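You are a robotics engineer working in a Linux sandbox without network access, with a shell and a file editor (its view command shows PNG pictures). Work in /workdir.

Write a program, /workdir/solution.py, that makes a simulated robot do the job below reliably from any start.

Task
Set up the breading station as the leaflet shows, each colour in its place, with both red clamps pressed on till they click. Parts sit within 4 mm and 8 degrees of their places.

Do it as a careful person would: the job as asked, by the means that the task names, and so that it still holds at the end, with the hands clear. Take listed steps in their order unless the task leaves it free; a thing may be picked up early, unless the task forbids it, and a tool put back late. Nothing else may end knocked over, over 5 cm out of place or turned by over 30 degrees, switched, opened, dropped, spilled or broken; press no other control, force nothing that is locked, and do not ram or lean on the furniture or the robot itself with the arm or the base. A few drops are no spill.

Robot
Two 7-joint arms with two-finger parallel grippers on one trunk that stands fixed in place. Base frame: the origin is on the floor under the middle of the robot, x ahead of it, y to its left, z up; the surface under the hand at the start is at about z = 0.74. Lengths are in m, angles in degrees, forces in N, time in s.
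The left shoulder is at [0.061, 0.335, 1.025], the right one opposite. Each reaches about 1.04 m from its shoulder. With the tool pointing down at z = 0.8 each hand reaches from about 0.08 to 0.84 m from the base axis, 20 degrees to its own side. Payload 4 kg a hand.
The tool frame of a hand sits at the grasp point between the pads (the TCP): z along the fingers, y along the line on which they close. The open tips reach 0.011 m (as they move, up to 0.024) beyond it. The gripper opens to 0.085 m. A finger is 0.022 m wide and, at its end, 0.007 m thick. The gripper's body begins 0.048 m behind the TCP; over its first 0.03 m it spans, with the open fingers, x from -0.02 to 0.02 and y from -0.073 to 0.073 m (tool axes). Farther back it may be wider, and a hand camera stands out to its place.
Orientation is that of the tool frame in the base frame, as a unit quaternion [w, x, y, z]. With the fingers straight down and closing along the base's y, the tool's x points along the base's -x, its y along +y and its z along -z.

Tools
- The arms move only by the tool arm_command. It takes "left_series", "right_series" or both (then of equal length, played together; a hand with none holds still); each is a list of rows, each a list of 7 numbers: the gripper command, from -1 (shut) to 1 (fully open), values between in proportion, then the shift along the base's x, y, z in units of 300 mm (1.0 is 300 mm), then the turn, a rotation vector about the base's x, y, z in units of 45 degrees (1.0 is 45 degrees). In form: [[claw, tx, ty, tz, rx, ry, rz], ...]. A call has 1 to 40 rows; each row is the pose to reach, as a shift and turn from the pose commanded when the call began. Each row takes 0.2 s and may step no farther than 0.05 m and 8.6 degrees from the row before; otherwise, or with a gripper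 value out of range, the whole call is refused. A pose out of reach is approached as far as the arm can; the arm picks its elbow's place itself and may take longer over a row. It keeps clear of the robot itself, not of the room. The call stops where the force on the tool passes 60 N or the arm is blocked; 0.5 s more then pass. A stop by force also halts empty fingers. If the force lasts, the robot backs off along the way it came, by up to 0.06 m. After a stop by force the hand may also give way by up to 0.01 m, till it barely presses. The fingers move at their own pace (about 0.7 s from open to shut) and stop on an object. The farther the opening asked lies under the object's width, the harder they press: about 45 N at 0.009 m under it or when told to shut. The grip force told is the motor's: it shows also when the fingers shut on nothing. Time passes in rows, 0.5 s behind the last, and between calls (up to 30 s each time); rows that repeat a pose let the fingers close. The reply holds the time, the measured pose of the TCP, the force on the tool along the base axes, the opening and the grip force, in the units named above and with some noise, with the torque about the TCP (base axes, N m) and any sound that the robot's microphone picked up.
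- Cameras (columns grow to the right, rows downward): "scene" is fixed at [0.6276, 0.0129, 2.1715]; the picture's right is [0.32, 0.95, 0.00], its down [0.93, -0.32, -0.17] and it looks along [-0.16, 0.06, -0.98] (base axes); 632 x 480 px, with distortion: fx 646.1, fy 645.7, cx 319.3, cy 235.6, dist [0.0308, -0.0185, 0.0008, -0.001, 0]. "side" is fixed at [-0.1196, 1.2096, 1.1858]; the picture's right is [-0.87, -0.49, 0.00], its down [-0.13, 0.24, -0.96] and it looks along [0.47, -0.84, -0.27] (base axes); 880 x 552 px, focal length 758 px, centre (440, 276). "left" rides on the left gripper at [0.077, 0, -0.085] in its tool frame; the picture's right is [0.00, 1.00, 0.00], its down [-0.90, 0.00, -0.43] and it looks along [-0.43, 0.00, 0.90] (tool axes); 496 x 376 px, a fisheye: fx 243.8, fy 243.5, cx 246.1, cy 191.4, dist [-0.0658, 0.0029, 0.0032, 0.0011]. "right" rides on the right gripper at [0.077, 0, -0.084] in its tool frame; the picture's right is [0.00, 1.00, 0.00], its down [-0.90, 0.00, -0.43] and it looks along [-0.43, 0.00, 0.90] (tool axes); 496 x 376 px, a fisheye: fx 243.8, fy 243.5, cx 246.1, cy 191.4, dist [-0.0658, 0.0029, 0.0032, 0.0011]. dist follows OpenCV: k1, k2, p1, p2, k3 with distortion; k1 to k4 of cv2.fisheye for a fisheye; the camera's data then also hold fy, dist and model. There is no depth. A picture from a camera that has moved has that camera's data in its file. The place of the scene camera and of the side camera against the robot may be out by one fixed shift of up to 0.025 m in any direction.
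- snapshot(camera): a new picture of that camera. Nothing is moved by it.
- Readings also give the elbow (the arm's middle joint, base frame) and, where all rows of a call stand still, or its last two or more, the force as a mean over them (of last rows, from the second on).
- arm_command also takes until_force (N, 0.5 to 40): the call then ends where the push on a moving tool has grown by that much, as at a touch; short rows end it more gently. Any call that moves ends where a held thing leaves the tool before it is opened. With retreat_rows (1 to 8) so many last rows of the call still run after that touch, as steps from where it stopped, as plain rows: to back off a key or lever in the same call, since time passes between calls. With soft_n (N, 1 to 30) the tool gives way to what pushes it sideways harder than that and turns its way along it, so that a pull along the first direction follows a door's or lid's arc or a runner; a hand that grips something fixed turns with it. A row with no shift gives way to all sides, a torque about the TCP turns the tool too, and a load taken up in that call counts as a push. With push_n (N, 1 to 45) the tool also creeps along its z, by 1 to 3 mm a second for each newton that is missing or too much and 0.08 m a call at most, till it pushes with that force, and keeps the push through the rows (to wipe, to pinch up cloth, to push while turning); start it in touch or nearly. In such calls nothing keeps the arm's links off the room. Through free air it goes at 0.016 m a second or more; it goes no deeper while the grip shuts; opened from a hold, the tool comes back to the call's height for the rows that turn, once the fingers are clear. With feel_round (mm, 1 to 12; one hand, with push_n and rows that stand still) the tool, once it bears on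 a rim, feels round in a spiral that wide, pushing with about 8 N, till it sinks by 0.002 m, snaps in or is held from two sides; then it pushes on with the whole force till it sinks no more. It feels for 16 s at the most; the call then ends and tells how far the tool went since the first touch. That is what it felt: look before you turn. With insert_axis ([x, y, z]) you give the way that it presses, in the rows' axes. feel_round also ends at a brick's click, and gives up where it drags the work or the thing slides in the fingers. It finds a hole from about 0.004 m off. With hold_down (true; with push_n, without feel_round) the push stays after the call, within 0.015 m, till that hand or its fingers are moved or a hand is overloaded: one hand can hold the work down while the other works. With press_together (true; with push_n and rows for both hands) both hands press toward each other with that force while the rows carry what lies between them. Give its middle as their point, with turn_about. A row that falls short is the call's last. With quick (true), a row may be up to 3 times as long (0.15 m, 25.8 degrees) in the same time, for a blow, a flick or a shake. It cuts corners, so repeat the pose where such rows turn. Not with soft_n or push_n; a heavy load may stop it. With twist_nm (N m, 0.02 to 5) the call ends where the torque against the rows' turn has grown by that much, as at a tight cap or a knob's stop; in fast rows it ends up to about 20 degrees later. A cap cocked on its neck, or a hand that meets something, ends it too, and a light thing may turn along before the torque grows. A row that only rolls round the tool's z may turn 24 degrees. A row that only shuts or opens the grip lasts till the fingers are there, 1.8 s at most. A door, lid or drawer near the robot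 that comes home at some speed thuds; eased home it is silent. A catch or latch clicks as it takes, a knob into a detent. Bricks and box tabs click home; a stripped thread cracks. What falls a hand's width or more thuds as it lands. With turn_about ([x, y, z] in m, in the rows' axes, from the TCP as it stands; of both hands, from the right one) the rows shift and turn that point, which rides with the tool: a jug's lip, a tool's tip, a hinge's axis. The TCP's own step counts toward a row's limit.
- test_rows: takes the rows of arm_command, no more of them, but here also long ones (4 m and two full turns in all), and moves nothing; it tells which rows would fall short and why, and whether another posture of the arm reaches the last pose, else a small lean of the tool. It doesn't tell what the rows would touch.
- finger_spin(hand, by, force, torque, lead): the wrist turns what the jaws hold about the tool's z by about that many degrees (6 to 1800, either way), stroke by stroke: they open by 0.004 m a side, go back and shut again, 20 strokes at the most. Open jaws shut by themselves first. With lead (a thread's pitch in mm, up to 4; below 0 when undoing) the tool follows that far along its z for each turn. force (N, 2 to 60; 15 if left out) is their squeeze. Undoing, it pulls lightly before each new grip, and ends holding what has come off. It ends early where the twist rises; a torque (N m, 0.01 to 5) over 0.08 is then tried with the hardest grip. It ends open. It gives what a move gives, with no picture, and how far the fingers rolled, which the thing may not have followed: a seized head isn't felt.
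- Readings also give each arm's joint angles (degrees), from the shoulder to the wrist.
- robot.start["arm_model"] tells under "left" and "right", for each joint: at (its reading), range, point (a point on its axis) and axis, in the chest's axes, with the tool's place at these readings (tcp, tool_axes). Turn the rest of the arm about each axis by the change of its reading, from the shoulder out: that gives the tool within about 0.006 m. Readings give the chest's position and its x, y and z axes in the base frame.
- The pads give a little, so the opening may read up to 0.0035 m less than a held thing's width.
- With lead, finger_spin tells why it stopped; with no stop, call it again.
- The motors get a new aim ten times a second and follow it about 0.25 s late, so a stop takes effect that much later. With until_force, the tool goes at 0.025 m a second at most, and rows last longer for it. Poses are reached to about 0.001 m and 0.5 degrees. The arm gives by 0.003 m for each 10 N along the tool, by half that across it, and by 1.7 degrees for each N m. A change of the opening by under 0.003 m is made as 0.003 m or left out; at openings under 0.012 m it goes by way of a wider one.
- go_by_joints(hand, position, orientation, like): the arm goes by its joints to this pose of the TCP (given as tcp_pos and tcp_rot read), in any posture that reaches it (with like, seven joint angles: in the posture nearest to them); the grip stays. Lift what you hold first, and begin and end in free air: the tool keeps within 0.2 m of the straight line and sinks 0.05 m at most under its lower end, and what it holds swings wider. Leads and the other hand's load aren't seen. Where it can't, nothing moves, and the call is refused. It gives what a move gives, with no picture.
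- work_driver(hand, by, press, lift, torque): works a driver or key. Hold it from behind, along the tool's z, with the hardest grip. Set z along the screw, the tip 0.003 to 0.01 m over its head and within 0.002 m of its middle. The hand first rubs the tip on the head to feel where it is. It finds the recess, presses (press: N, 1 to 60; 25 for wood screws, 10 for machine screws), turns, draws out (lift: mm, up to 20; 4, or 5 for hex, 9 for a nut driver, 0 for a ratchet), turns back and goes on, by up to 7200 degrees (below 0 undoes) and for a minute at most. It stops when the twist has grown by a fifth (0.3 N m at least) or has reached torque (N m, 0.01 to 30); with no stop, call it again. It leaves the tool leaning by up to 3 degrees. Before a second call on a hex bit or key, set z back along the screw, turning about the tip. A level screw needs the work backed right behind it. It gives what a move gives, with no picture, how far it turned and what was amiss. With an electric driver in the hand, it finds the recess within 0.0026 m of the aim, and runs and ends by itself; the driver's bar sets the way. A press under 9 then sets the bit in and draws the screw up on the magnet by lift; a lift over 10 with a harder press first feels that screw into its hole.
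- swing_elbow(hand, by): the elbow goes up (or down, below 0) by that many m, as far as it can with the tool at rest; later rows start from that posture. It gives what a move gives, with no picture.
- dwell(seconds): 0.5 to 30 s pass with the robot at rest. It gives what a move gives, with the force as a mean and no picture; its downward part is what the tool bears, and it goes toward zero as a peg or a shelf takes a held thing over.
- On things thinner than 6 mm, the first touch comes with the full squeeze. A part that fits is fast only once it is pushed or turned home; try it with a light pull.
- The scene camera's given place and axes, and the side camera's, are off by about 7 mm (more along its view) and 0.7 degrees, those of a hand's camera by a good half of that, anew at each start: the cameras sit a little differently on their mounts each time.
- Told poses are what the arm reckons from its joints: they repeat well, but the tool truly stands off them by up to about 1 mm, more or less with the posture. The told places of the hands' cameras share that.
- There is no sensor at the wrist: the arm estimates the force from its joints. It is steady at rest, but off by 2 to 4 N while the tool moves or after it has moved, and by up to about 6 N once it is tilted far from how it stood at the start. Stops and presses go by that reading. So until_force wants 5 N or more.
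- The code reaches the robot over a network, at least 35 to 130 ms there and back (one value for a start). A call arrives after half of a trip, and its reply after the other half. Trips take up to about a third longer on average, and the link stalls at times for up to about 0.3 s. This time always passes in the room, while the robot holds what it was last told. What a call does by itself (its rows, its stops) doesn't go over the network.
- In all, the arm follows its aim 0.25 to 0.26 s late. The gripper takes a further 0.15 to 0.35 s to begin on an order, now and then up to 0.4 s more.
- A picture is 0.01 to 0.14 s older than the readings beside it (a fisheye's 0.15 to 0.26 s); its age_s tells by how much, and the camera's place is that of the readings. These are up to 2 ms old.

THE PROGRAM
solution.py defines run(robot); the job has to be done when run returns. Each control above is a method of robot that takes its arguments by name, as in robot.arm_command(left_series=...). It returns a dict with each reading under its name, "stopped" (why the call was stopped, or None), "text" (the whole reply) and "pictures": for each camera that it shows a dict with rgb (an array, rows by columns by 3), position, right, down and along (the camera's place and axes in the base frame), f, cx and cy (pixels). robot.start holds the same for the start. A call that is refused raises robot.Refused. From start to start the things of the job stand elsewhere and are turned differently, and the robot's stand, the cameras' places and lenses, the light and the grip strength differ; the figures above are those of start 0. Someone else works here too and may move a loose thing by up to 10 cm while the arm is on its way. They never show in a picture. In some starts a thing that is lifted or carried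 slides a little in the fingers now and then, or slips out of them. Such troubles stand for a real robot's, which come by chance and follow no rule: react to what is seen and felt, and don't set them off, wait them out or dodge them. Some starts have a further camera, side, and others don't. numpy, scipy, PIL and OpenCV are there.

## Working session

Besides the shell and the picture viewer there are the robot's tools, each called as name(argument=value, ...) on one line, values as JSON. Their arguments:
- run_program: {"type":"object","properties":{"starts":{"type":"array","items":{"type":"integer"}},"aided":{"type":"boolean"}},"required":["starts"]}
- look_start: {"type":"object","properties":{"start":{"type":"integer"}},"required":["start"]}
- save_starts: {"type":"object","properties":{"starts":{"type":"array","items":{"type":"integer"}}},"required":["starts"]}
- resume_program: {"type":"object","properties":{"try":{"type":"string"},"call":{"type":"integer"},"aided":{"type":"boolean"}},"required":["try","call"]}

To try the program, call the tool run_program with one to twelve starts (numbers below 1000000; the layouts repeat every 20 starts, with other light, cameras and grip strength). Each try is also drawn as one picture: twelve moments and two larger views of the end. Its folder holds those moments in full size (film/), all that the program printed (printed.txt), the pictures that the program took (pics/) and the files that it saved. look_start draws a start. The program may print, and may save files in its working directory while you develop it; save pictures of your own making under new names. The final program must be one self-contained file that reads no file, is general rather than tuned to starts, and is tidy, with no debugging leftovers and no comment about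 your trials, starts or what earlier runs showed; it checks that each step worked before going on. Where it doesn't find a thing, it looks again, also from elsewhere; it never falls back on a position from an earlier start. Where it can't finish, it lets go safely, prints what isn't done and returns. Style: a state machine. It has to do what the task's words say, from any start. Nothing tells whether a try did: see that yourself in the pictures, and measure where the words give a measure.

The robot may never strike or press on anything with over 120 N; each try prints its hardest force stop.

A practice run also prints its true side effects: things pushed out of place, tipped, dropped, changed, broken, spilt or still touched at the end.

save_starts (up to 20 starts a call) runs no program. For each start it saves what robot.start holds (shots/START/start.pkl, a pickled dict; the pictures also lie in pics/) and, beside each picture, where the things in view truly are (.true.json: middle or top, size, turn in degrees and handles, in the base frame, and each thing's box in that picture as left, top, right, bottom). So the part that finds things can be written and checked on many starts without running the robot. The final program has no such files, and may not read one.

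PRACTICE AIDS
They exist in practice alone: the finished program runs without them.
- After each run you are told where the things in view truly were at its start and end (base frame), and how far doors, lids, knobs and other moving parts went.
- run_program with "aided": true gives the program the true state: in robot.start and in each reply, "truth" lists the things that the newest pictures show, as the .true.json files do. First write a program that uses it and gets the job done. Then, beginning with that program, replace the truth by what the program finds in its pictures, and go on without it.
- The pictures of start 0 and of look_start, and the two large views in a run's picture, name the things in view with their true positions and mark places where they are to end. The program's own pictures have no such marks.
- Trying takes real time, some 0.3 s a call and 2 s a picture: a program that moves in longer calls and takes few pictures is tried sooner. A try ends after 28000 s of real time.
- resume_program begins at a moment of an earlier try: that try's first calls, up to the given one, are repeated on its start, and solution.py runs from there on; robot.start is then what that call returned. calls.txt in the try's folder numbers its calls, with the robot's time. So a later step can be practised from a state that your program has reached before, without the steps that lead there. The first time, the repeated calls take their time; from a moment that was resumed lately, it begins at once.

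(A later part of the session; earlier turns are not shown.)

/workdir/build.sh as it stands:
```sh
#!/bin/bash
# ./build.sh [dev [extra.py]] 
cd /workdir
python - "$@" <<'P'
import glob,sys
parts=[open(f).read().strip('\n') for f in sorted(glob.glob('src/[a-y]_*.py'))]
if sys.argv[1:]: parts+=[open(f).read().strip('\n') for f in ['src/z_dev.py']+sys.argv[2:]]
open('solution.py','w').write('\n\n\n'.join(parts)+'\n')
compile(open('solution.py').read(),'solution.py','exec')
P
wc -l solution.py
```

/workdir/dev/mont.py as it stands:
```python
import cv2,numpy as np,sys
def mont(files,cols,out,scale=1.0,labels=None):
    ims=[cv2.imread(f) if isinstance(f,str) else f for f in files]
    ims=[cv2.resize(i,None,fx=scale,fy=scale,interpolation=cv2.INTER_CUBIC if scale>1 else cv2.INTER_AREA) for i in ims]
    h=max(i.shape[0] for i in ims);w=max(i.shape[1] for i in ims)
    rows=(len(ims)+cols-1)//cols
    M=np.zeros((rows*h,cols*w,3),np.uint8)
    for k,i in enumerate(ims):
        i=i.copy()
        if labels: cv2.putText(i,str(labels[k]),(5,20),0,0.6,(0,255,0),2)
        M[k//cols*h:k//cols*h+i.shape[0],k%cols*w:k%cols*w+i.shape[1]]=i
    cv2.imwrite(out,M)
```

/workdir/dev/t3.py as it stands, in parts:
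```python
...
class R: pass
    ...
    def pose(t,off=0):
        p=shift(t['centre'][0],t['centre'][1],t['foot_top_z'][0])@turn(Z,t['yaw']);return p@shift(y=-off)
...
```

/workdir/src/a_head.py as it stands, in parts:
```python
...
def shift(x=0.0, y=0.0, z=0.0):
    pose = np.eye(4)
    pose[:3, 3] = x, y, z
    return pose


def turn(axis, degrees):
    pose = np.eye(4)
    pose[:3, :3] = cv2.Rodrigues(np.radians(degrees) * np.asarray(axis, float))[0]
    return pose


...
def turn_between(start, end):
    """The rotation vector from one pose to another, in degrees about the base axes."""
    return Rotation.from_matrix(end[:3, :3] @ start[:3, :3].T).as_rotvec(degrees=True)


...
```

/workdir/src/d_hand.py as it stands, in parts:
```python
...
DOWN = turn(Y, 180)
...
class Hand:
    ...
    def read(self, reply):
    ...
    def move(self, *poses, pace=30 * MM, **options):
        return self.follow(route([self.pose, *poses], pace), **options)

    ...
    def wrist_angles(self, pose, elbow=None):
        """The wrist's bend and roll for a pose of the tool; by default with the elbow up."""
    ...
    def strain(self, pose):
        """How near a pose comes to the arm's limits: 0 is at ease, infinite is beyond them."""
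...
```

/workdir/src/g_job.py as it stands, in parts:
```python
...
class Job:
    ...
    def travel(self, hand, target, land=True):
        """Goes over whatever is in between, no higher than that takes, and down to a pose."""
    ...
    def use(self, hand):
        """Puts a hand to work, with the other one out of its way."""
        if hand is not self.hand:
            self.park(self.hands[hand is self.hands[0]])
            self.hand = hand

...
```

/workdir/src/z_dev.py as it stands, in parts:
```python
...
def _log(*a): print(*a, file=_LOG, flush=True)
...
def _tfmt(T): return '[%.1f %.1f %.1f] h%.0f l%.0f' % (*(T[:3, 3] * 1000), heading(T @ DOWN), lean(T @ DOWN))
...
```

```bash
cd /workdir; cat dev/load.py; cat dev/t14.py; ls runs runs/* | head -80
```

```text
import glob,pickle,sys,time
for f in sorted(glob.glob('/workdir/src/[a-y]_*.py')): exec(compile(open(f).read(),f,'exec'))
from mont import mont
def mk(pic,mount):
    T=np.eye(4);T[:3,:3]=pic['R'];T[:3,3]=pic['p'];return View(pic,T,pic['width'],mount)
def show(view,items,sc=2,covers=(),crop=None,gam=1):
    im=cv2.resize(np.clip(255*(view.image[:,:,::-1]/255)**gam,0,255).astype(np.uint8),None,fx=sc,fy=sc,interpolation=cv2.INTER_CUBIC);U=[]
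    for shape,pose in items:
        e=find_edges(shape,pose,view,2.5,covers)
        if e is None: continue
        uv=(view.project(carry(pose,e.at))+.5)*sc-.5;U.append(uv)
        for q,h,o in zip(uv,e.hit,e.offset): cv2.circle(im,(int(round(q[0])),int(round(q[1]))),1 if sc>1.5 else 0,(0,255,0) if h and abs(o)<1 else (255,0,255),-1)
    if crop and U:
        c=(np.concatenate(U).min(0)+np.concatenate(U).max(0))/2;im=cv2.getRectSubPix(im,(crop,crop),tuple(map(float,c)))
    return im
def fmt(T): return '[%.1f %.1f %.1f] h%.1f l%.1f'%(*(T[:3,3]*1000),heading(T),lean(T))
def views(run):
    return pickle.load(open(glob.glob('/workdir/runs/%s*/views.pkl'%run)[0],'rb'))
def mv(p,mount=None):
    q=dict(p);q['rgb']=cv2.imdecode(p['png'],1)[:,:,::-1].copy();v=View(q,p['tool'],p['opening'],p['mount'] if mount is None else mount);v.rec=p;return v
PARTS={p.name:p for p in station_parts()}
def covers_of(p,skip):
    return (moved(p['base'],BASE.solids) if p['base'] is not None else [])+p['racks']+[s for n,T in p['poses'].items() if T is not None and n!=skip for s in moved(T,PARTS[n].shape.solids)]
def crop(v,point,size=130,sc=4,gam=.8):
    c=v.project(np.array([point]))[0];A=np.array([[sc,0,size*sc/2-c[0]*sc],[0,sc,size*sc/2-c[1]*sc]])
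    im=cv2.warpAffine(cv2.imdecode(v.rec['png'],1),A,(size*sc,size*sc),flags=cv2.INTER_CUBIC)
    return np.clip(255*(im/255)**gam,0,255).astype(np.uint8),A
def overlay(v,shape,pose,size=130,sc=4,covers=(),dots=True,gam=.8):
    im,A=crop(v,carry(pose,shape.middle),size,sc,gam)
    e=find_edges(shape,pose,v,2.5,covers) if dots else None
    if e is not None:
        for q,h,o in zip(v.project(carry(pose,e.at))@A[:,:2].T+A[:,2],e.hit,e.offset): cv2.circle(im,(int(round(q[0])),int(round(q[1]))),1,(0,255,0) if h and abs(o)<1 else (255,0,255),-1)
    return im
from load import *
for run in ('006_start102','006_start105','006_start114','006_start101'):
    V=views(run);b=Bench();m=np.eye(4);t=time.time()
    print(b.find_base(mv(V[0],m),(.5,.05)),fmt(b.base),b.calibrate([mv(V[i],m) for i in range(1,9)]),fmt(b.base),(m[:3,3]*1000).round(1),'%.1fs'%(time.time()-t))
b.identify([mv(V[i]) for i in range(9,13)],(.48,.4),.28);b.identify([mv(V[i]) for i in range(21,25)],(.48,-.3),.28)
for p in b.parts: print(p.name,fmt(p.pose),round(p.merit,2))
print([fmt(t) for t in b.trays])
class R: start=pickle.load(open('../shots/1/start.pkl','rb'))
H=[Hand(R,'left'),Hand(R,'right')];h=None
while True:
    w=[p for p in b.parts if not p.placed]
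    if not w: break
    t=time.time();p,pl=b.next_plan([p for p in w if p.step==w[0].step],H,h);h=pl.hand
    print(p.name,fmt(p.pose),h.name,'%.2f'%pl.cost,fmt(pl.grasp.pose@DOWN),pl.grasp.width,'%.1fs'%(time.time()-t));p.pose=b.base@pl.goal;p.placed=True
runs:
002_start5
003_start0
004_start0
005_start0
006_start101
006_start102
006_start105
006_start114
007_start200
007_start201
007_start202
007_start203
007_start204
007_start205
007_start206
007_start207
007_start213
007_start214
007_start218
007_start219
008_start2

runs/002_start5:
pics

runs/003_start0:
calls.txt
film
film.png
pics
printed.txt
shots.pkl
solution.py

runs/004_start0:
calls.txt
film
film.png
pics
printed.txt
shots.pkl
solution.py

runs/005_start0:
calls.txt
film
film.png
l2.txt
log.txt
pics
printed.txt
solution.py
views.pkl

runs/006_start101:
calls.txt
film
film.png
log.txt
pics
printed.txt
solution.py
views.pkl

runs/006_start102:
calls.txt
film
film.png
log.txt
pics
printed.txt
solution.py
views.pkl

runs/006_start105:
calls.txt
film
film.png
log.txt
```

View /workdir/start0/pics/000_scene.png

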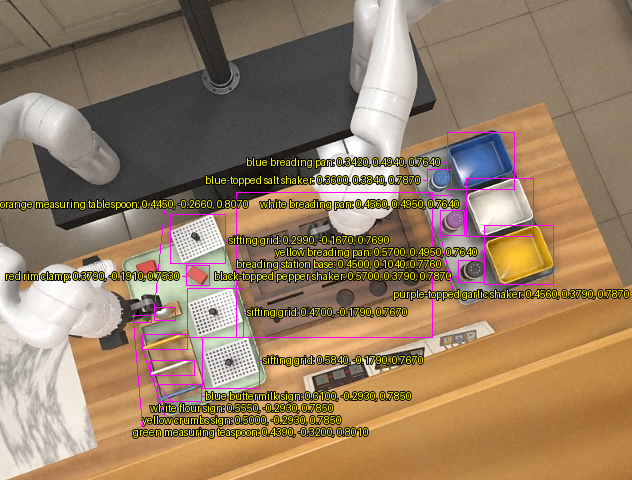

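View /workdir/start0/pics/000_side.png

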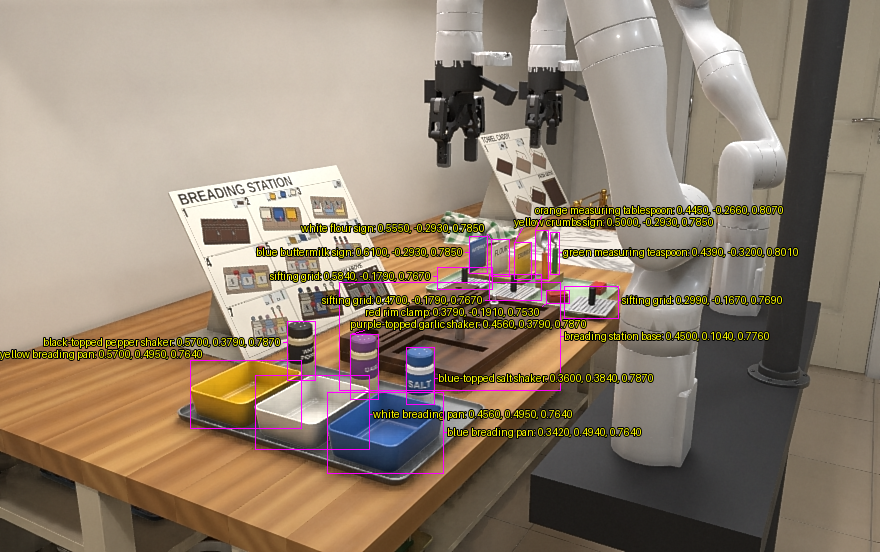

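```bash
cd /workdir && cat dev/x1.py; cut -c1-700 runs/008_start2/printed.txt | head -70; grep -h "STOPPED" runs/007*/log.txt | sed 's/.*STOPPED//' | cut -c1-90 | sort | uniq -c | sort -rn | head -20; cat dev/t17.py
```

```text
def _dev_setup(j):
    h = j.hands[1]; j.use(h); r = j.robot
    def at(p, roll): return shift(*p) @ turn(Z, h.bearing(np.array(p)) + 180 - roll) @ DOWN
    def rep(tag): _log('>>', tag, 'roll(up) %.0f' % h.wrist_angles(h.pose)[1], 'elbow', h.elbow, 'pose', _tfmt(h.pose), h.reply['right_joint angles'])
    p = (0.40, -0.40, 0.93)
    j.travel(h, at(p, 60)); h.read(r.swing_elbow(hand='right', by=0.3)); rep('swing')
    for roll in range(100, 261, 20):
        h.move(at(p, roll)); rep(roll)
    h.move(at(p, 150)); h.move(at(p, 60)); h.read(r.swing_elbow(hand='right', by=0.3)); rep('swing')
    for roll in range(-20, -261, -30):
        h.move(at(p, roll)); rep(roll)
    h.move(at(p, -150)); rep('back'); h.read(r.swing_elbow(hand='right', by=0.3)); rep('swing')
    h.move(at(p, -60)); h.move(at(p, 30)); h.move(at(p, 120)); rep('120')
    q = list(h.reply['right_joint angles']); q[6] -= 60
    h.read(r.go_by_joints(hand='right', position=h.reply['right_tcp_pos'], orientation=h.reply['right_tcp_rot'], like=q)); rep('like')
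    for roll in range(140, 241, 20):
        h.move(at(p, roll)); rep(roll)
    raise SystemError
Traceback (most recent call last):
  File "solution.py", line 1502, in run
    _dev_setup(j)
    ~~~~~~~~~~^^^
  File "solution.py", line 1528, in _dev_setup
    raise SystemError
SystemError

      6  stopped in row 7 (left hand): the force on the tool changed by as much as w 
      3  stopped in row 8 (right hand): the force on the tool changed by as much as  
      3  stopped in row 5 (right hand): the force on the tool changed by as much as  
      3  stopped in row 3 (right hand): it sank and bears again, or is held from two the right too
      3  stopped in row 10 (right hand): the force on the tool changed by as much as 
      2  stopped in row 9 (right hand): the force on the tool changed by as much as  heard: snap
      2  stopped in row 9 (left hand): the force on the tool changed by as much as w heard: snap
      2  stopped in row 8 (left hand): the force on the tool changed by as much as w heard: snap
      2  stopped in row 8 (left hand): the force on the tool changed by as much as w 
      2  stopped in row 3 (left hand): it sank and bears again, or is held from two  the left tool
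      2  stopped in row 10 (right hand): the force on the tool changed by as much as heard: snap
      1  stopped in row 9 (left hand): the force on the tool changed by as much as w 
      1  stopped in row 8 (left hand): the held thing left the tool; the commanded p 
      1  stopped in row 7 (right hand): the force on the tool changed by as much as  heard: snap
      1  stopped in row 4 (right hand): the force on the tool changed by as much as  
      1  stopped in row 4 (left hand): the force on the tool changed by as much as w 
      1  stopped in row 20 (left hand): the force on the tool changed by as much as  
      1  stopped in row 19 (right hand): the force on the tool changed by as much as heard: snap
      1  stopped in row 19 (left hand): the force on the tool changed by as much as  heard: snap
      1  stopped in row 18 (right hand): the force on the tool changed by as much as heard: snap
from load import *
import re
S=pickle.load(open('../shots/1/start.pkl','rb'))
for n in ('left','right'):
    print([(k,v) for k,v in S['arm_model'][n].items() if k not in ('point','axis','at')])
class R: start=S
H={'l':Hand(R,'left'),'r':Hand(R,'right')}
def fk(n,q):
    m=S['arm_model'][n];T=np.eye(4);P=[]
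    for a,p,ax,v in zip(m['at'],m['point'],m['axis'],q):
        P.append(carry(T,p));T=T@shift(*p)@turn(ax,v-a)@shift(*-np.array(p))
    t=shift(*m['tcp']);t[:3,:3]=np.array(m['tool_axes']).T
    return shift(*S['chest position'])@T@t,np.array(P)+S['chest position']
rows=[]
for f in sorted(glob.glob('../runs/007*/log.txt')):
    for l in open(f):
        g=re.match(r'\s+(\d+) t\d+ ([lr]) .*-> (\[.*?\]) F.* j(\[.*?\])',l)
        if g:
            h=H[g[2]];q=eval(g[4]);T,P=fk(h.name,q);w=h.wrist(T);e=P[3]-h.shoulder;a=unit(w);up=unit(Z-a[2]*a)
            sw=np.degrees(np.arctan2(e@np.cross(up,a),e@up))*h.side
            rows.append((int(f[-11:-8]),h.side,int(g[1]),h.bearing(w+h.shoulder)*h.side,np.linalg.norm(w),sw,h.wrist_angles(T)[1],*q,np.linalg.norm(T[:3,3]-eval(g[3]))))
A=np.array(rows);np.save('joints.npy',A);print(A[:,-1].mean())
import matplotlib;matplotlib.use('Agg');import matplotlib.pyplot as plt
fig,ax=plt.subplots(2,3,figsize=(17,10))
    B=A[A[:,1]==s]
    ax[i,0].scatter(B[:,3],B[:,5],c=B[:,4],s=4);ax[i,0].set_title('swivel(out+) vs bearing(out+), c=span')
    ax[i,1].scatter(B[:,6],B[:,5],c=B[:,3],s=4);ax[i,1].set_title('swivel vs roll c=bearing')
    ax[i,2].scatter(B[:,7],B[:,8],c=B[:,0],s=4,cmap='tab20');ax[i,2].set_title('j2 vs j1')
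plt.tight_layout();plt.savefig('../view/a.png',dpi=80)
```

```bash
cd /workdir && cat > dev/x2.py <<'E'
def _dev_setup(j):
    h = j.hands[1]; j.use(h); r = j.robot._r
    def rows(poses):
        return [[1.0, *map(float, (p[:3, 3] - h.pose[:3, 3]) / 0.3), *map(float, turn_between(h.pose, p) / 45)] for p in poses]
    def test(tag, poses):
        d = r.test_rows(right_series=rows(poses)); _log('TEST', tag, {k: v for k, v in d.items() if k != 'pictures'} if isinstance(d, dict) else d)
    def rep(tag): _log('>>', tag, 'bend/roll(up) %.0f %.0f' % h.wrist_angles(h.pose), 'actual %.0f %.0f' % h.wrist_angles(h.pose, h.elbow - h.shoulder), 'elbow', h.elbow, 'pose', _tfmt(h.pose), h.reply['right_joint angles'])
    p = (0.52, -0.30, 0.95)
    def at(p, az, ln, spin=0): return shift(*p) @ turn(Z, az) @ turn(Y, -ln) @ turn(Z, spin) @ DOWN
    j.travel(h, at(p, 0, 0, 180)); rep('down')
    test('ok', [shift(z=0.02) @ h.pose]); test('far', [shift(x=0.1) @ h.pose, shift(x=0.6) @ h.pose, h.pose]); test('body', [shift(x=-0.45, y=0.3) @ h.pose])
    test('cross', [shift(y=0.3) @ h.pose, shift(y=0.6, x=-0.15) @ h.pose])
    for spin in (180, 90):
      for az in (0, 30, -30, 90, -90, 140):
        for ln in (45, 70):
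            t = at(p, az, ln, spin - az)
            test('az %d ln %d spin %d' % (az, ln, spin), [t])
            _log('model', h.wrist_angles(t), h.strain(t))
            ok = h.move(t); rep(ok)
        h.move(at(p, 0, 0, spin)); rep('down')
        h.read(r.swing_elbow(hand='right', by=0.3)); rep('swing')
    raise SystemError
E
./build.sh dev dev/x2.py
```

```text
1532 solution.py
```

run_program(starts=[2], aided=true)

```text
start 2: the program ran to its end; ended at 122 s after 79 calls; force stops 0; side effects: none; picture: runs/009_start2/film.png
truly, at the start (base frame, m): breading station base middle [0.489, 0.001, 0.776], turned -92.0 degrees; white breading pan middle [0.529, 0.409, 0.764], turned -9.0 degrees; sifting grid middle [0.634, -0.279, 0.767], turned 0.0 degrees; white flour sign middle [0.605, -0.393, 0.785], turned -90.0 degrees; blue breading pan middle [0.417, 0.428, 0.764], turned -9.0 degrees; sifting grid middle [0.52, -0.279, 0.767], turned 0.0 degrees; blue buttermilk sign middle [0.66, -0.393, 0.785], turned -90.0 degrees; yellow breading pan middle [0.642, 0.391, 0.764], turned -9.0 degrees; sifting grid middle [0.4, -0.291, 0.768], turned 117.0 degrees; yellow crumbs sign middle [0.55, -0.393, 0.785], turned -90.0 degrees; blue-topped salt shaker middle [0.398, 0.313, 0.787], turned -99.0 degrees; black-topped pepper shaker middle [0.623, 0.276, 0.787], turned -99.0 degrees; purple-topped garlic shaker middle [0.553, 0.284, 0.787], turned -7.0 degrees; green measuring teaspoon middle [0.489, -0.42, 0.801], turned -90.0 degrees; orange measuring tablespoon middle [0.495, -0.367, 0.807], turned -90.0 degrees; red rim clamp middle [0.435, -0.393, 0.753], turned -90.0 degrees
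truly, at the end (base frame, m): breading station base middle [0.489, 0.001, 0.776], turned -92.0 degrees; white breading pan middle [0.529, 0.409, 0.764], turned -9.0 degrees; sifting grid middle [0.634, -0.279, 0.767], turned 0.0 degrees; white flour sign middle [0.605, -0.393, 0.785], turned -90.0 degrees; blue breading pan middle [0.417, 0.428, 0.764], turned -9.0 degrees; sifting grid middle [0.52, -0.279, 0.767], turned 0.0 degrees; blue buttermilk sign middle [0.66, -0.393, 0.785], turned -90.0 degrees; yellow breading pan middle [0.642, 0.391, 0.764], turned -9.0 degrees; sifting grid middle [0.4, -0.291, 0.768], turned 117.0 degrees; yellow crumbs sign middle [0.55, -0.393, 0.785], turned -90.0 degrees; blue-topped salt shaker middle [0.398, 0.313, 0.787], turned -99.0 degrees; black-topped pepper shaker middle [0.623, 0.276, 0.787], turned -99.0 degrees; purple-topped garlic shaker middle [0.553, 0.284, 0.787], turned -7.0 degrees; green measuring teaspoon middle [0.489, -0.42, 0.801], turned -90.0 degrees; orange measuring tablespoon middle [0.495, -0.367, 0.807], turned -90.0 degrees; red rim clamp middle [0.435, -0.393, 0.753], turned -90.0 degrees
Traceback (most recent call last):
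  File "solution.py", line 1502, in run
    _dev_setup(j)
    ~~~~~~~~~~^^^
  File "solution.py", line 1532, in _dev_setup
    raise SystemError
SystemError
```

```bash
cd /workdir && grep -E "^TEST" runs/009_start2/log.txt | head -6 | cut -c1-900; echo; grep -E "^(TEST|>>|model)" runs/009_start2/log.txt | tail -n +6 | cut -c1-330 | head -100
```

```text
TEST ok {'stopped': None, 'text': 'every row is in reach', 'every row is in reach': '', 'truth': [{'name': 'breading station base', 'centre': [0.489, 0.001, 0.776], 'size': [0.38, 0.225, 0.073], 'yaw': -92.0, 'tilt': 0, 'foot_top_z': [0.74, 0.813]}, {'name': 'white breading pan', 'centre': [0.529, 0.409, 0.764], 'size': [0.1, 0.125, 0.04], 'yaw': -9.0, 'tilt': 0, 'foot_top_z': [0.744, 0.784]}, {'name': 'sifting grid', 'centre': [0.634, -0.279, 0.767], 'size': [0.08, 0.104, 0.046], 'yaw': 0.0, 'tilt': 0, 'foot_top_z': [0.744, 0.79]}, {'name': 'white flour sign', 'centre': [0.605, -0.393, 0.785], 'size': [0.08, 0.005, 0.082], 'yaw': -90.0, 'tilt': 0, 'foot_top_z': [0.744, 0.826]}, {'name': 'blue breading pan', 'centre': [0.417, 0.428, 0.764], 'size': [0.1, 0.125, 0.04], 'yaw': -9.0, 'tilt': 0, 'foot_top_z': [0.744, 0.784]}, {'name': 'sifting grid', 'centre': [0.52, -0.279, 0.767], 'size': 
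TEST far {'stopped': None, 'text': 'right hand would fall short: row 2, 3 (row 2: joint 4 at its end (1 is at the shoulder); short by 0.364 m and 0.0 degrees; another posture of the arm reaches the last pose)', 'right hand would fall short': 'row 2, 3 (row 2: joint 4 at its end (1 is at the shoulder); short by 0.364 m and 0.0 degrees; another posture of the arm reaches the last pose)', 'truth': [{'name': 'breading station base', 'centre': [0.489, 0.001, 0.776], 'size': [0.38, 0.225, 0.073], 'yaw': -92.0, 'tilt': 0, 'foot_top_z': [0.74, 0.813]}, {'name': 'white breading pan', 'centre': [0.529, 0.409, 0.764], 'size': [0.1, 0.125, 0.04], 'yaw': -9.0, 'tilt': 0, 'foot_top_z': [0.744, 0.784]}, {'name': 'sifting grid', 'centre': [0.634, -0.279, 0.767], 'size': [0.08, 0.104, 0.046], 'yaw': 0.0, 'tilt': 0, 'foot_top_z': [0.744, 0.79]}, {'name': 'white flour sign', 'centre': [0.605, -0.393, 0.785
TEST body {'stopped': None, 'text': 'every row is in reach', 'every row is in reach': '', 'truth': [{'name': 'breading station base', 'centre': [0.489, 0.001, 0.776], 'size': [0.38, 0.225, 0.073], 'yaw': -92.0, 'tilt': 0, 'foot_top_z': [0.74, 0.813]}, {'name': 'white breading pan', 'centre': [0.529, 0.409, 0.764], 'size': [0.1, 0.125, 0.04], 'yaw': -9.0, 'tilt': 0, 'foot_top_z': [0.744, 0.784]}, {'name': 'sifting grid', 'centre': [0.634, -0.279, 0.767], 'size': [0.08, 0.104, 0.046], 'yaw': 0.0, 'tilt': 0, 'foot_top_z': [0.744, 0.79]}, {'name': 'white flour sign', 'centre': [0.605, -0.393, 0.785], 'size': [0.08, 0.005, 0.082], 'yaw': -90.0, 'tilt': 0, 'foot_top_z': [0.744, 0.826]}, {'name': 'blue breading pan', 'centre': [0.417, 0.428, 0.764], 'size': [0.1, 0.125, 0.04], 'yaw': -9.0, 'tilt': 0, 'foot_top_z': [0.744, 0.784]}, {'name': 'sifting grid', 'centre': [0.52, -0.279, 0.767], 'size'
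TEST cross {'stopped': None, 'text': 'every row is in reach', 'every row is in reach': '', 'truth': [{'name': 'breading station base', 'centre': [0.489, 0.001, 0.776], 'size': [0.38, 0.225, 0.073], 'yaw': -92.0, 'tilt': 0, 'foot_top_z': [0.74, 0.813]}, {'name': 'white breading pan', 'centre': [0.529, 0.409, 0.764], 'size': [0.1, 0.125, 0.04], 'yaw': -9.0, 'tilt': 0, 'foot_top_z': [0.744, 0.784]}, {'name': 'sifting grid', 'centre': [0.634, -0.279, 0.767], 'size': [0.08, 0.104, 0.046], 'yaw': 0.0, 'tilt': 0, 'foot_top_z': [0.744, 0.79]}, {'name': 'white flour sign', 'centre': [0.605, -0.393, 0.785], 'size': [0.08, 0.005, 0.082], 'yaw': -90.0, 'tilt': 0, 'foot_top_z': [0.744, 0.826]}, {'name': 'blue breading pan', 'centre': [0.417, 0.428, 0.764], 'size': [0.1, 0.125, 0.04], 'yaw': -9.0, 'tilt': 0, 'foot_top_z': [0.744, 0.784]}, {'name': 'sifting grid', 'centre': [0.52, -0.279, 0.767], 'size
TEST az 0 ln 45 spin 180 {'stopped': None, 'text': 'every row is in reach', 'every row is in reach': '', 'truth': [{'name': 'breading station base', 'centre': [0.489, 0.001, 0.776], 'size': [0.38, 0.225, 0.073], 'yaw': -92.0, 'tilt': 0, 'foot_top_z': [0.74, 0.813]}, {'name': 'white breading pan', 'centre': [0.529, 0.409, 0.764], 'size': [0.1, 0.125, 0.04], 'yaw': -9.0, 'tilt': 0, 'foot_top_z': [0.744, 0.784]}, {'name': 'sifting grid', 'centre': [0.634, -0.279, 0.767], 'size': [0.08, 0.104, 0.046], 'yaw': 0.0, 'tilt': 0, 'foot_top_z': [0.744, 0.79]}, {'name': 'white flour sign', 'centre': [0.605, -0.393, 0.785], 'size': [0.08, 0.005, 0.082], 'yaw': -90.0, 'tilt': 0, 'foot_top_z': [0.744, 0.826]}, {'name': 'blue breading pan', 'centre': [0.417, 0.428, 0.764], 'size': [0.1, 0.125, 0.04], 'yaw': -9.0, 'tilt': 0, 'foot_top_z': [0.744, 0.784]}, {'name': 'sifting grid', 'centre': [0.52, -0.279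,
TEST az 0 ln 70 spin 180 {'stopped': None, 'text': 'right hand would fall short: row 1 (row 1: joint 4 at its end (1 is at the shoulder); short by 0.0 m and 17.0 degrees; no clear posture reaches the last pose from here; it does with the tool turned by [10.0, 0.0, 28.0] degrees about the base axes)', 'right hand would fall short': 'row 1 (row 1: joint 4 at its end (1 is at the shoulder); short by 0.0 m and 17.0 degrees; no clear posture reaches the last pose from here; it does with the tool turned by [10.0, 0.0, 28.0] degrees about the base axes)', 'truth': [{'name': 'breading station base', 'centre': [0.489, 0.001, 0.776], 'size': [0.38, 0.225, 0.073], 'yaw': -92.0, 'tilt': 0, 'foot_top_z': [0.74, 0.813]}, {'name': 'white breading pan', 'centre': [0.529, 0.409, 0.764], 'size': [0.1, 0.125, 0.04], 'yaw': -9.0, 'tilt': 0, 'foot_top_z': [0.744, 0.784]}, {'name': 'sifting grid', 'centre': [

TEST az 0 ln 45 spin 180 {'stopped': None, 'text': 'every row is in reach', 'every row is in reach': '', 'truth': [{'name': 'breading station base', 'centre': [0.489, 0.001, 0.776], 'size': [0.38, 0.225, 0.073], 'yaw': -92.0, 'tilt': 0, 'foot_top_z': [0.74, 0.813]}, {'name': 'white breading pan', 'centre': [0.529, 0.409, 0.764],
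model (np.float64(14.551999525880616), np.float64(162.51501041957454)) 3.2103981077087274
>> True bend/roll(up) 14 163 actual 13 -168 elbow [ 0.136  -0.2869  1.436 ] pose [519.7 -299.8 949.7] h-180 l45 [33.7, 11.5, 31.5, 138.5, 10.9, -13.3, -16.6]
TEST az 0 ln 70 spin 180 {'stopped': None, 'text': 'right hand would fall short: row 1 (row 1: joint 4 at its end (1 is at the shoulder); short by 0.0 m and 17.0 degrees; no clear posture reaches the last pose from here; it does with the tool turned by [10.0, 0.0, 28.0] degrees about the base axes)', 'right hand would fall short
model (np.float64(84.87485505979218), np.float64(-176.91433822632848)) inf
>> True bend/roll(up) 31 174 actual 31 -176 elbow [ 0.1599 -0.2891  1.4319] pose [519.6 -300.6 949.1] h-179 l52 [25.5, 14.5, 22.1, 145.2, 0.5, -30.6, -6.9]
>> down bend/roll(up) 63 5 actual 63 1 elbow [ 0.241 -0.303  1.404] pose [520.7 -299.5 950.8] h180 l0 [10.3, 25.7, 9.8, 91.8, -4.7, 63.0, 0.3]
>> swing bend/roll(up) 63 5 actual 63 1 elbow [ 0.241 -0.303  1.404] pose [520.6 -299.5 950.9] h180 l0 [10.3, 25.6, 9.8, 91.8, -4.7, 63.0, 0.3]
TEST az 30 ln 45 spin 180 {'stopped': None, 'text': 'every row is in reach', 'every row is in reach': '', 'truth': [{'name': 'breading station base', 'centre': [0.489, 0.001, 0.776], 'size': [0.38, 0.225, 0.073], 'yaw': -92.0, 'tilt': 0, 'foot_top_z': [0.74, 0.813]}, {'name': 'white breading pan', 'centre': [0.529, 0.409, 0.764]
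model (np.float64(30.25655544863852), np.float64(-98.82896342734414)) 0.6107989263303668
>> True bend/roll(up) 30 -100 actual 20 -101 elbow [ 0.1512 -0.4179  1.426 ] pose [520.3 -300.1 949.5] h-180 l45 [-41.3, 17.9, -30.1, 130.9, -91.8, 21.3, 100.5]
TEST az 30 ln 70 spin 180 {'stopped': None, 'text': 'every row is in reach', 'every row is in reach': '', 'truth': [{'name': 'breading station base', 'centre': [0.489, 0.001, 0.776], 'size': [0.38, 0.225, 0.073], 'yaw': -92.0, 'tilt': 0, 'foot_top_z': [0.74, 0.813]}, {'name': 'white breading pan', 'centre': [0.529, 0.409, 0.764]
model (np.float64(70.41940136428137), np.float64(-150.70941890352245)) inf
>> True bend/roll(up) 70 -150 actual 58 -158 elbow [ 0.233  -0.5091  1.3641] pose [519.6 -300.5 950.3] h-180 l70 [-44.6, 36.6, -20.7, 144.9, -125.3, 59.4, 157.2]
>> down bend/roll(up) 63 5 actual 63 1 elbow [ 0.241  -0.304   1.4039] pose [520.5 -299.7 950.0] h180 l0 [9.9, 25.5, 9.2, 92.1, -4.5, 62.6, 0.3]
>> swing bend/roll(up) 63 5 actual 63 1 elbow [ 0.24   -0.3041  1.4038] pose [520.3 -299.6 949.9] h180 l0 [9.9, 25.5, 9.2, 92.1, -4.5, 62.6, 0.4]
TEST az -30 ln 45 spin 180 {'stopped': None, 'text': 'every row is in reach', 'every row is in reach': '', 'truth': [{'name': 'breading station base', 'centre': [0.489, 0.001, 0.776], 'size': [0.38, 0.225, 0.073], 'yaw': -92.0, 'tilt': 0, 'foot_top_z': [0.74, 0.813]}, {'name': 'white breading pan', 'centre': [0.529, 0.409, 0.764
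model (np.float64(37.574972429111085), np.float64(96.54060286362103)) 0.0
>> True bend/roll(up) 37 97 actual 11 71 elbow [ 0.1182 -0.138   1.3951] pose [519.8 -300.1 949.8] h180 l45 [75.7, 27.6, 66.0, 129.5, 48.3, 10.0, -65.5]
TEST az -30 ln 70 spin 180 {'stopped': None, 'text': 'every row is in reach', 'every row is in reach': '', 'truth': [{'name': 'breading station base', 'centre': [0.489, 0.001, 0.776], 'size': [0.38, 0.225, 0.073], 'yaw': -92.0, 'tilt': 0, 'foot_top_z': [0.74, 0.813]}, {'name': 'white breading pan', 'centre': [0.529, 0.409, 0.764
model (np.float64(68.12656525353589), np.float64(143.76844449033956)) 0.8382200544259782
>> True bend/roll(up) 68 144 actual 19 -106 elbow [0.0692 0.077  1.133 ] pose [520.1 -300.2 950.5] h180 l70 [90.4, 74.2, 88.5, 140.9, 31.7, -19.5, -77.0]
>> down bend/roll(up) 63 5 actual 63 -0 elbow [ 0.2412 -0.298   1.4041] pose [520.3 -299.7 950.2] h180 l0 [11.6, 25.7, 11.8, 92.1, -5.7, 62.9, 1.4]
>> swing bend/roll(up) 63 5 actual 63 -0 elbow [ 0.2412 -0.298   1.4041] pose [520.2 -299.7 950.0] h180 l0 [11.7, 25.7, 11.8, 92.1, -5.7, 62.8, 1.4]
TEST az 90 ln 45 spin 180 {'stopped': None, 'text': 'every row is in reach', 'every row is in reach': '', 'truth': [{'name': 'breading station base', 'centre': [0.489, 0.001, 0.776], 'size': [0.38, 0.225, 0.073], 'yaw': -92.0, 'tilt': 0, 'foot_top_z': [0.74, 0.813]}, {'name': 'white breading pan', 'centre': [0.529, 0.409, 0.764]
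model (np.float64(76.63214484221497), np.float64(-41.42204144529071)) 0.0
>> True bend/roll(up) 77 -42 actual 76 -41 elbow [ 0.2889 -0.4352  1.362 ] pose [519.8 -299.5 949.7] h-180 l45 [-23.5, 36.8, -1.7, 91.5, -41.4, 76.7, 41.6]
TEST az 90 ln 70 spin 180 {'stopped': None, 'text': 'every row is in reach', 'every row is in reach': '', 'truth': [{'name': 'breading station base', 'centre': [0.489, 0.001, 0.776], 'size': [0.38, 0.225, 0.073], 'yaw': -92.0, 'tilt': 0, 'foot_top_z': [0.74, 0.813]}, {'name': 'white breading pan', 'centre': [0.529, 0.409, 0.764]
model (np.float64(92.1532556205544), np.float64(-55.32642625222461)) 0.0
>> True bend/roll(up) 92 -55 actual 88 -52 elbow [ 0.3249 -0.518   1.292 ] pose [519.5 -300.8 950.1] h180 l70 [-34.5, 50.6, -7.9, 88.9, -51.1, 88.6, 52.3]
>> down bend/roll(up) 63 4 actual 63 -0 elbow [ 0.2409 -0.3019  1.4039] pose [520.4 -299.7 950.4] h-180 l0 [10.6, 25.6, 10.5, 92.0, -5.2, 62.8, 1.4]
>> swing bend/roll(up) 63 4 actual 63 -0 elbow [ 0.2409 -0.3019  1.4039] pose [520.3 -299.8 950.2] h-180 l0 [10.6, 25.6, 10.4, 92.0, -5.3, 62.8, 1.5]
TEST az -90 ln 45 spin 180 {'stopped': None, 'text': 'every row is in reach', 'every row is in reach': '', 'truth': [{'name': 'breading station base', 'centre': [0.489, 0.001, 0.776], 'size': [0.38, 0.225, 0.073], 'yaw': -92.0, 'tilt': 0, 'foot_top_z': [0.74, 0.813]}, {'name': 'white breading pan', 'centre': [0.529, 0.409, 0.764
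model (np.float64(82.95676227077688), np.float64(43.624985949594716)) 0.0
>> True bend/roll(up) 83 44 actual 76 34 elbow [ 0.2671 -0.145   1.341 ] pose [520.1 -300.3 949.9] h180 l45 [43.1, 40.9, 24.8, 86.6, 26.6, 75.6, -32.7]
TEST az -90 ln 70 spin 180 {'stopped': None, 'text': 'every row is in reach', 'every row is in reach': '', 'truth': [{'name': 'breading station base', 'centre': [0.489, 0.001, 0.776], 'size': [0.38, 0.225, 0.073], 'yaw': -92.0, 'tilt': 0, 'foot_top_z': [0.74, 0.813]}, {'name': 'white breading pan', 'centre': [0.529, 0.409, 0.764
model (np.float64(98.85924122314908), np.float64(53.5686627895791)) 0.29686470947300647
>> True bend/roll(up) 99 54 actual 86 42 elbow [ 0.2839 -0.062   1.2589] pose [520.1 -299.6 949.8] h-180 l70 [51.1, 55.7, 29.8, 82.4, 35.4, 85.5, -40.6]
>> down bend/roll(up) 63 5 actual 63 0 elbow [ 0.241  -0.3001  1.4041] pose [520.0 -299.9 950.2] h180 l0 [11.1, 25.7, 11.0, 92.0, -5.3, 63.0, 1.2]
>> swing bend/roll(up) 63 5 actual 63 0 elbow [ 0.2411 -0.2999  1.4029] pose [520.0 -299.9 949.9] h180 l0 [11.1, 25.7, 11.0, 92.0, -5.2, 63.0, 1.2]
TEST az 140 ln 45 spin 180 {'stopped': None, 'text': 'every row is in reach', 'every row is in reach': '', 'truth': [{'name': 'breading station base', 'centre': [0.489, 0.001, 0.776], 'size': [0.38, 0.225, 0.073], 'yaw': -92.0, 'tilt': 0, 'foot_top_z': [0.74, 0.813]}, {'name': 'white breading pan', 'centre': [0.529, 0.409, 0.764
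model (np.float64(110.207537038154), np.float64(-9.30192448391238)) inf
>> True bend/roll(up) 110 -9 actual 110 -10 elbow [ 0.395  -0.388   1.2721] pose [520.1 -300.6 949.9] h-180 l45 [-8.9, 53.9, 3.3, 55.4, -23.9, 110.8, 11.5]
TEST az 140 ln 70 spin 180 {'stopped': None, 'text': 'right hand would fall short: row 1 (row 1: joint 6 at its end (1 is at the shoulder); short by 0.0 m and 13.0 degrees; no clear posture reaches the last pose from here; it does with the tool turned by [3.0, -4.0, -14.0] degrees about the base axes)', 'right hand would fall sh
model (np.float64(133.70980172625352), np.float64(-2.558018668046003)) inf
>> True bend/roll(up) 122 -7 actual 117 12 elbow [ 0.4118 -0.497   1.1849] pose [521.0 -301.5 950.6] h179 l57 [-24.3, 68.2, -40.9, 44.4, -3.0, 117.5, -10.3]
>> down bend/roll(up) 63 4 actual 66 22 elbow [ 0.2551 -0.4099  1.3889] pose [520.4 -299.7 951.2] h-180 l0 [-20.6, 30.5, -37.2, 90.8, 19.6, 65.3, -20.6]
>> swing bend/roll(up) 63 4 actual 63 5 elbow [ 0.2421 -0.3281  1.4039] pose [520.4 -299.6 950.7] h-180 l0 [2.3, 25.6, -1.7, 91.7, 0.6, 62.5, -3.6]
TEST az 0 ln 45 spin 90 {'stopped': None, 'text': 'every row is in reach', 'every row is in reach': '', 'truth': [{'name': 'breading station base', 'centre': [0.489, 0.001, 0.776], 'size': [0.38, 0.225, 0.073], 'yaw': -92.0, 'tilt': 0, 'foot_top_z': [0.74, 0.813]}, {'name': 'white breading pan', 'centre': [0.529, 0.409, 0.764], 
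model (np.float64(14.55199952588064), np.float64(-107.48498958042542)) 2.406290592723921
>> True bend/roll(up) 14 -108 actual 23 -140 elbow [ 0.1532 -0.3951  1.4301] pose [519.7 -300.1 949.9] h90 l45 [-31.4, 16.3, -45.4, 136.6, -51.3, -22.1, -41.8]
TEST az 0 ln 70 spin 90 {'stopped': None, 'text': 'right hand would fall short: row 1 (row 1: joint 4 at its end (1 is at the shoulder); short by 0.0 m and 15.0 degrees; no clear posture reaches the last pose from here; it does with the tool turned by [0.0, 15.0, 0.0] degrees about the base axes)', 'right hand would fall short':
model (np.float64(84.8748550597922), np.float64(-86.9143382263285)) inf
>> True bend/roll(up) 36 -95 actual 48 -127 elbow [ 0.203  -0.4421  1.405 ] pose [519.6 -300.2 950.2] h90 l54 [-35.5, 26.2, -56.0, 145.0, -37.5, -46.5, -53.8]
>> down bend/roll(up) 63 95 actual 73 126 elbow [ 0.2781 -0.4741  1.354 ] pose [520.4 -300.1 950.0] h90 l0 [-31.6, 39.2, -60.6, 90.2, -144.5, -72.0, 55.1]
>> swing bend/roll(up) 63 95 actual 64 104 elbow [ 0.2481 -0.365   1.3999] pose [520.4 -300.2 950.1] h90 l0 [-8.9, 27.2, -19.1, 91.1, -170.1, -63.4, 77.4]
TEST az 30 ln 45 spin 90 {'stopped': None, 'text': 'every row is in reach', 'every row is in reach': '', 'truth': [{'name': 'breading station base', 'centre': [0.489, 0.001, 0.776], 'size': [0.38, 0.225, 0.073], 'yaw': -92.0, 'tilt': 0, 'foot_top_z': [0.74, 0.813]}, {'name': 'white breading pan', 'centre': [0.529, 0.409, 0.764],
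model (np.float64(30.256555448638533), np.float64(-8.82896342734418)) 0.6107989263303671
>> True bend/roll(up) 31 -9 actual 1 173 elbow [ 0.1379 -0.5281  1.3881] pose [519.5 -300.1 950.2] h90 l45 [-66.0, 31.2, -67.0, 130.2, -170.3, 0.2, 92.4]
TEST az 30 ln 70 spin 90 {'stopped': None, 'text': 'every row is in reach', 'every row is in reach': '', 'truth': [{'name': 'breading station base', 'centre': [0.489, 0.001, 0.776], 'size': [0.38, 0.225, 0.073], 'yaw': -92.0, 'tilt': 0, 'foot_top_z': [0.74, 0.813]}, {'name': 'white breading pan', 'centre': [0.529, 0.409, 0.764],
model (np.float64(70.41940136428138), np.float64(-60.70941890352245)) inf
>> True bend/roll(up) 70 -61 actual 40 -97 elbow [ 0.1799 -0.6331  1.291 ] pose [521.1 -299.6 949.5] h90 l70 [-66.9, 51.5, -56.2, 144.3, -147.1, 40.5, 95.2]
>> down bend/roll(up) 63 94 actual 71 123 elbow [ 0.2711 -0.4609  1.3649] pose [519.1 -299.6 950.8] h90 l0 [-29.9, 36.8, -55.7, 90.4, -148.5, -70.0, 58.3]
>> swing bend/roll(up) 63 94 actual 63 102 elbow [ 0.2459 -0.3601  1.401 ] pose [519.5 -299.7 950.1] h90 l0 [-7.4, 26.8, -16.2, 91.3, -172.2, -63.1, 79.2]
TEST az -30 ln 45 spin 90 {'stopped': None, 'text': 'every row is in reach', 'every row is in reach': '', 'truth': [{'name': 'breading station base', 'centre': [0.489, 0.001, 0.776], 'size': [0.38, 0.225, 0.073], 'yaw': -92.0, 'tilt': 0, 'foot_top_z': [0.74, 0.813]}, {'name': 'white breading pan', 'centre': [0.529, 0.409, 0.764]
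model (np.float64(37.5749724291111), np.float64(-173.4593971363789)) inf
>> True bend/roll(up) 38 -173 actual 32 -174 elbow [ 0.1591 -0.2471  1.425 ] pose [520.0 -300.4 950.0] h90 l45 [42.5, 17.5, 18.9, 128.6, -100.4, -31.0, -5.7]
TEST az -30 ln 70 spin 90 {'stopped': None, 'text': 'every row is in reach', 'every row is in reach': '', 'truth': [{'name': 'breading station base', 'centre': [0.489, 0.001, 0.776], 'size': [0.38, 0.225, 0.073], 'yaw': -92.0, 'tilt': 0, 'foot_top_z': [0.74, 0.813]}, {'name': 'white breading pan', 'centre': [0.529, 0.409, 0.764]
model (np.float64(68.12656525353589), np.float64(-126.23155550966042)) 0.7036327511995668
>> True bend/roll(up) 68 -126 actual 64 -123 elbow [ 0.2279 -0.1539  1.3681] pose [519.6 -299.6 950.7] h90 l70 [47.5, 35.2, 10.1, 139.9, -70.6, -62.7, -56.9]
>> down bend/roll(up) 63 94 actual 64 105 elbow [ 0.2498 -0.3779  1.397 ] pose [520.6 -300.4 949.3] h90 l0 [-12.4, 28.1, -24.0, 90.8, -167.8, -63.9, 75.9]
>> swing bend/roll(up) 63 94 actual 63 100 elbow [ 0.246  -0.3509  1.402 ] pose [520.3 -300.4 949.3] h90 l0 [-4.8, 26.6, -12.3, 91.2, -173.9, -63.1, 81.3]
TEST az 90 ln 45 spin 90 {'stopped': None, 'text': 'every row is in reach', 'every row is in reach': '', 'truth': [{'name': 'breading station base', 'centre': [0.489, 0.001, 0.776], 'size': [0.38, 0.225, 0.073], 'yaw': -92.0, 'tilt': 0, 'foot_top_z': [0.74, 0.813]}, {'name': 'white breading pan', 'centre': [0.529, 0.409, 0.764],
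model (np.float64(76.63214484221497), np.float64(48.577958554709284)) 0.0
>> True bend/roll(up) 77 49 actual 63 91 elbow [ 0.2398 -0.621   1.2691] pose [520.0 -299.8 950.4] h90 l45 [-56.7, 55.3, -66.4, 90.3, -175.5, -62.8, 90.4]
TEST az 90 ln 70 spin 90 {'stopped': None, 'text': 'every row is in reach', 'every row is in reach': '', 'truth': [{'name': 'breading station base', 'centre': [0.489, 0.001, 0.776], 'size': [0.38, 0.225, 0.073], 'yaw': -92.0, 'tilt': 0, 'foot_top_z': [0.74, 0.813]}, {'name': 'white breading pan', 'centre': [0.529, 0.409, 0.764],
model (np.float64(92.15325562055438), np.float64(34.67357374777537)) 0.0
>> True bend/roll(up) 92 35 actual 67 88 elbow [ 0.2309 -0.706   1.107 ] pose [520.1 -300.8 949.7] h90 l70 [-64.0, 79.5, -78.9, 87.5, -173.5, -66.3, 92.8]
>> down bend/roll(up) 63 94 actual 75 129 elbow [ 0.2849 -0.4941  1.34  ] pose [519.9 -299.7 950.3] h90 l0 [-34.2, 42.2, -66.9, 90.4, -140.3, -74.2, 51.5]
>> swing bend/roll(up) 63 94 actual 64 106 elbow [ 0.2491 -0.381   1.397 ] pose [520.1 -299.3 950.1] h90 l0 [-13.4, 28.1, -25.4, 91.1, -167.3, -63.7, 74.8]
TEST az -90 ln 45 spin 90 {'stopped': None, 'text': 'every row is in reach', 'every row is in reach': '', 'truth': [{'name': 'breading station base', 'centre': [0.489, 0.001, 0.776], 'size': [0.38, 0.225, 0.073], 'yaw': -92.0, 'tilt': 0, 'foot_top_z': [0.74, 0.813]}, {'name': 'white breading pan', 'centre': [0.529, 0.409, 0.764]
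model (np.float64(82.95676227077686), np.float64(133.62498594959473)) 0.0
>> True bend/roll(up) 83 134 actual 87 138 elbow [ 0.312  -0.233   1.3471] pose [520.0 -299.5 949.6] h90 l45 [22.3, 40.1, -10.5, 85.7, -136.1, -85.9, 42.3]
TEST az -90 ln 70 spin 90 {'stopped': None, 'text': 'every row is in reach', 'every row is in reach': '', 'truth': [{'name': 'breading station base', 'centre': [0.489, 0.001, 0.776], 'size': [0.38, 0.225, 0.073], 'yaw': -92.0, 'tilt': 0, 'foot_top_z': [0.74, 0.813]}, {'name': 'white breading pan', 'centre': [0.529, 0.409, 0.764]
model (np.float64(98.85924122314907), np.float64(143.56866278957912)) 0.42431695195797403
>> True bend/roll(up) 99 144 actual 101 146 elbow [ 0.346 -0.152  1.277] pose [520.3 -300.6 950.4] h90 l70 [32.9, 53.3, -3.3, 81.4, -127.2, -99.6, 34.9]
>> down bend/roll(up) 63 95 actual 64 107 elbow [ 0.2491 -0.3821  1.3971] pose [519.3 -299.7 950.4] h90 l0 [-13.5, 28.1, -26.3, 91.2, -166.2, -63.9, 73.8]
>> swing bend/roll(up) 63 95 actual 63 101 elbow [ 0.244 -0.35   1.403] pose [519.3 -299.6 950.3] h90 l0 [-4.6, 26.3, -12.6, 91.5, -173.4, -62.9, 80.2]
TEST az 140 ln 45 spin 90 {'stopped': None, 'text': 'every row is in reach', 'every row is in reach': '', 'truth': [{'name': 'breading station base', 'centre': [0.489, 0.001, 0.776], 'size': [0.38, 0.225, 0.073], 'yaw': -92.0, 'tilt': 0, 'foot_top_z': [0.74, 0.813]}, {'name': 'white breading pan', 'centre': [0.529, 0.409, 0.764]
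model (np.float64(110.207537038154), np.float64(80.69807551608761)) inf
>> True bend/roll(up) 110 81 actual 107 102 elbow [ 0.3851 -0.4981  1.233 ] pose [520.2 -300.7 949.3] h90 l45 [-26.2, 61.0, -44.9, 54.1, -175.1, -107.0, 78.8]
TEST az 140 ln 70 spin 90 {'stopped': None, 'text': 'right hand would fall short: row 1 (row 1: joint 5, 6 at its end (1 is at the shoulder); short by 0.001 m and 13.0 degrees; no clear posture reaches the last pose from here; it does with the tool turned by [-5.0, -11.0, -9.0] degrees about the base axes)', 'right hand would fa
model (np.float64(133.70980172625354), np.float64(87.44198133195403)) inf
>> True bend/roll(up) 122 82 actual 118 106 elbow [ 0.4111 -0.5128  1.1681] pose [519.7 -300.6 950.4] h90 l57 [-26.5, 70.8, -52.1, 44.4, -175.4, -117.5, 74.9]
>> down bend/roll(up) 63 94 actual 72 125 elbow [ 0.2751 -0.471   1.3579] pose [520.1 -299.7 950.4] h90 l0 [-31.2, 38.4, -59.1, 90.3, -145.8, -71.2, 56.3]
>> swing bend/roll(up) 63 94 actual 65 109 elbow [ 0.2521 -0.394   1.394 ] pose [520.1 -299.7 950.3] h90 l0 [-16.6, 29.2, -30.9, 90.8, -164.0, -64.5, 72.1]
```

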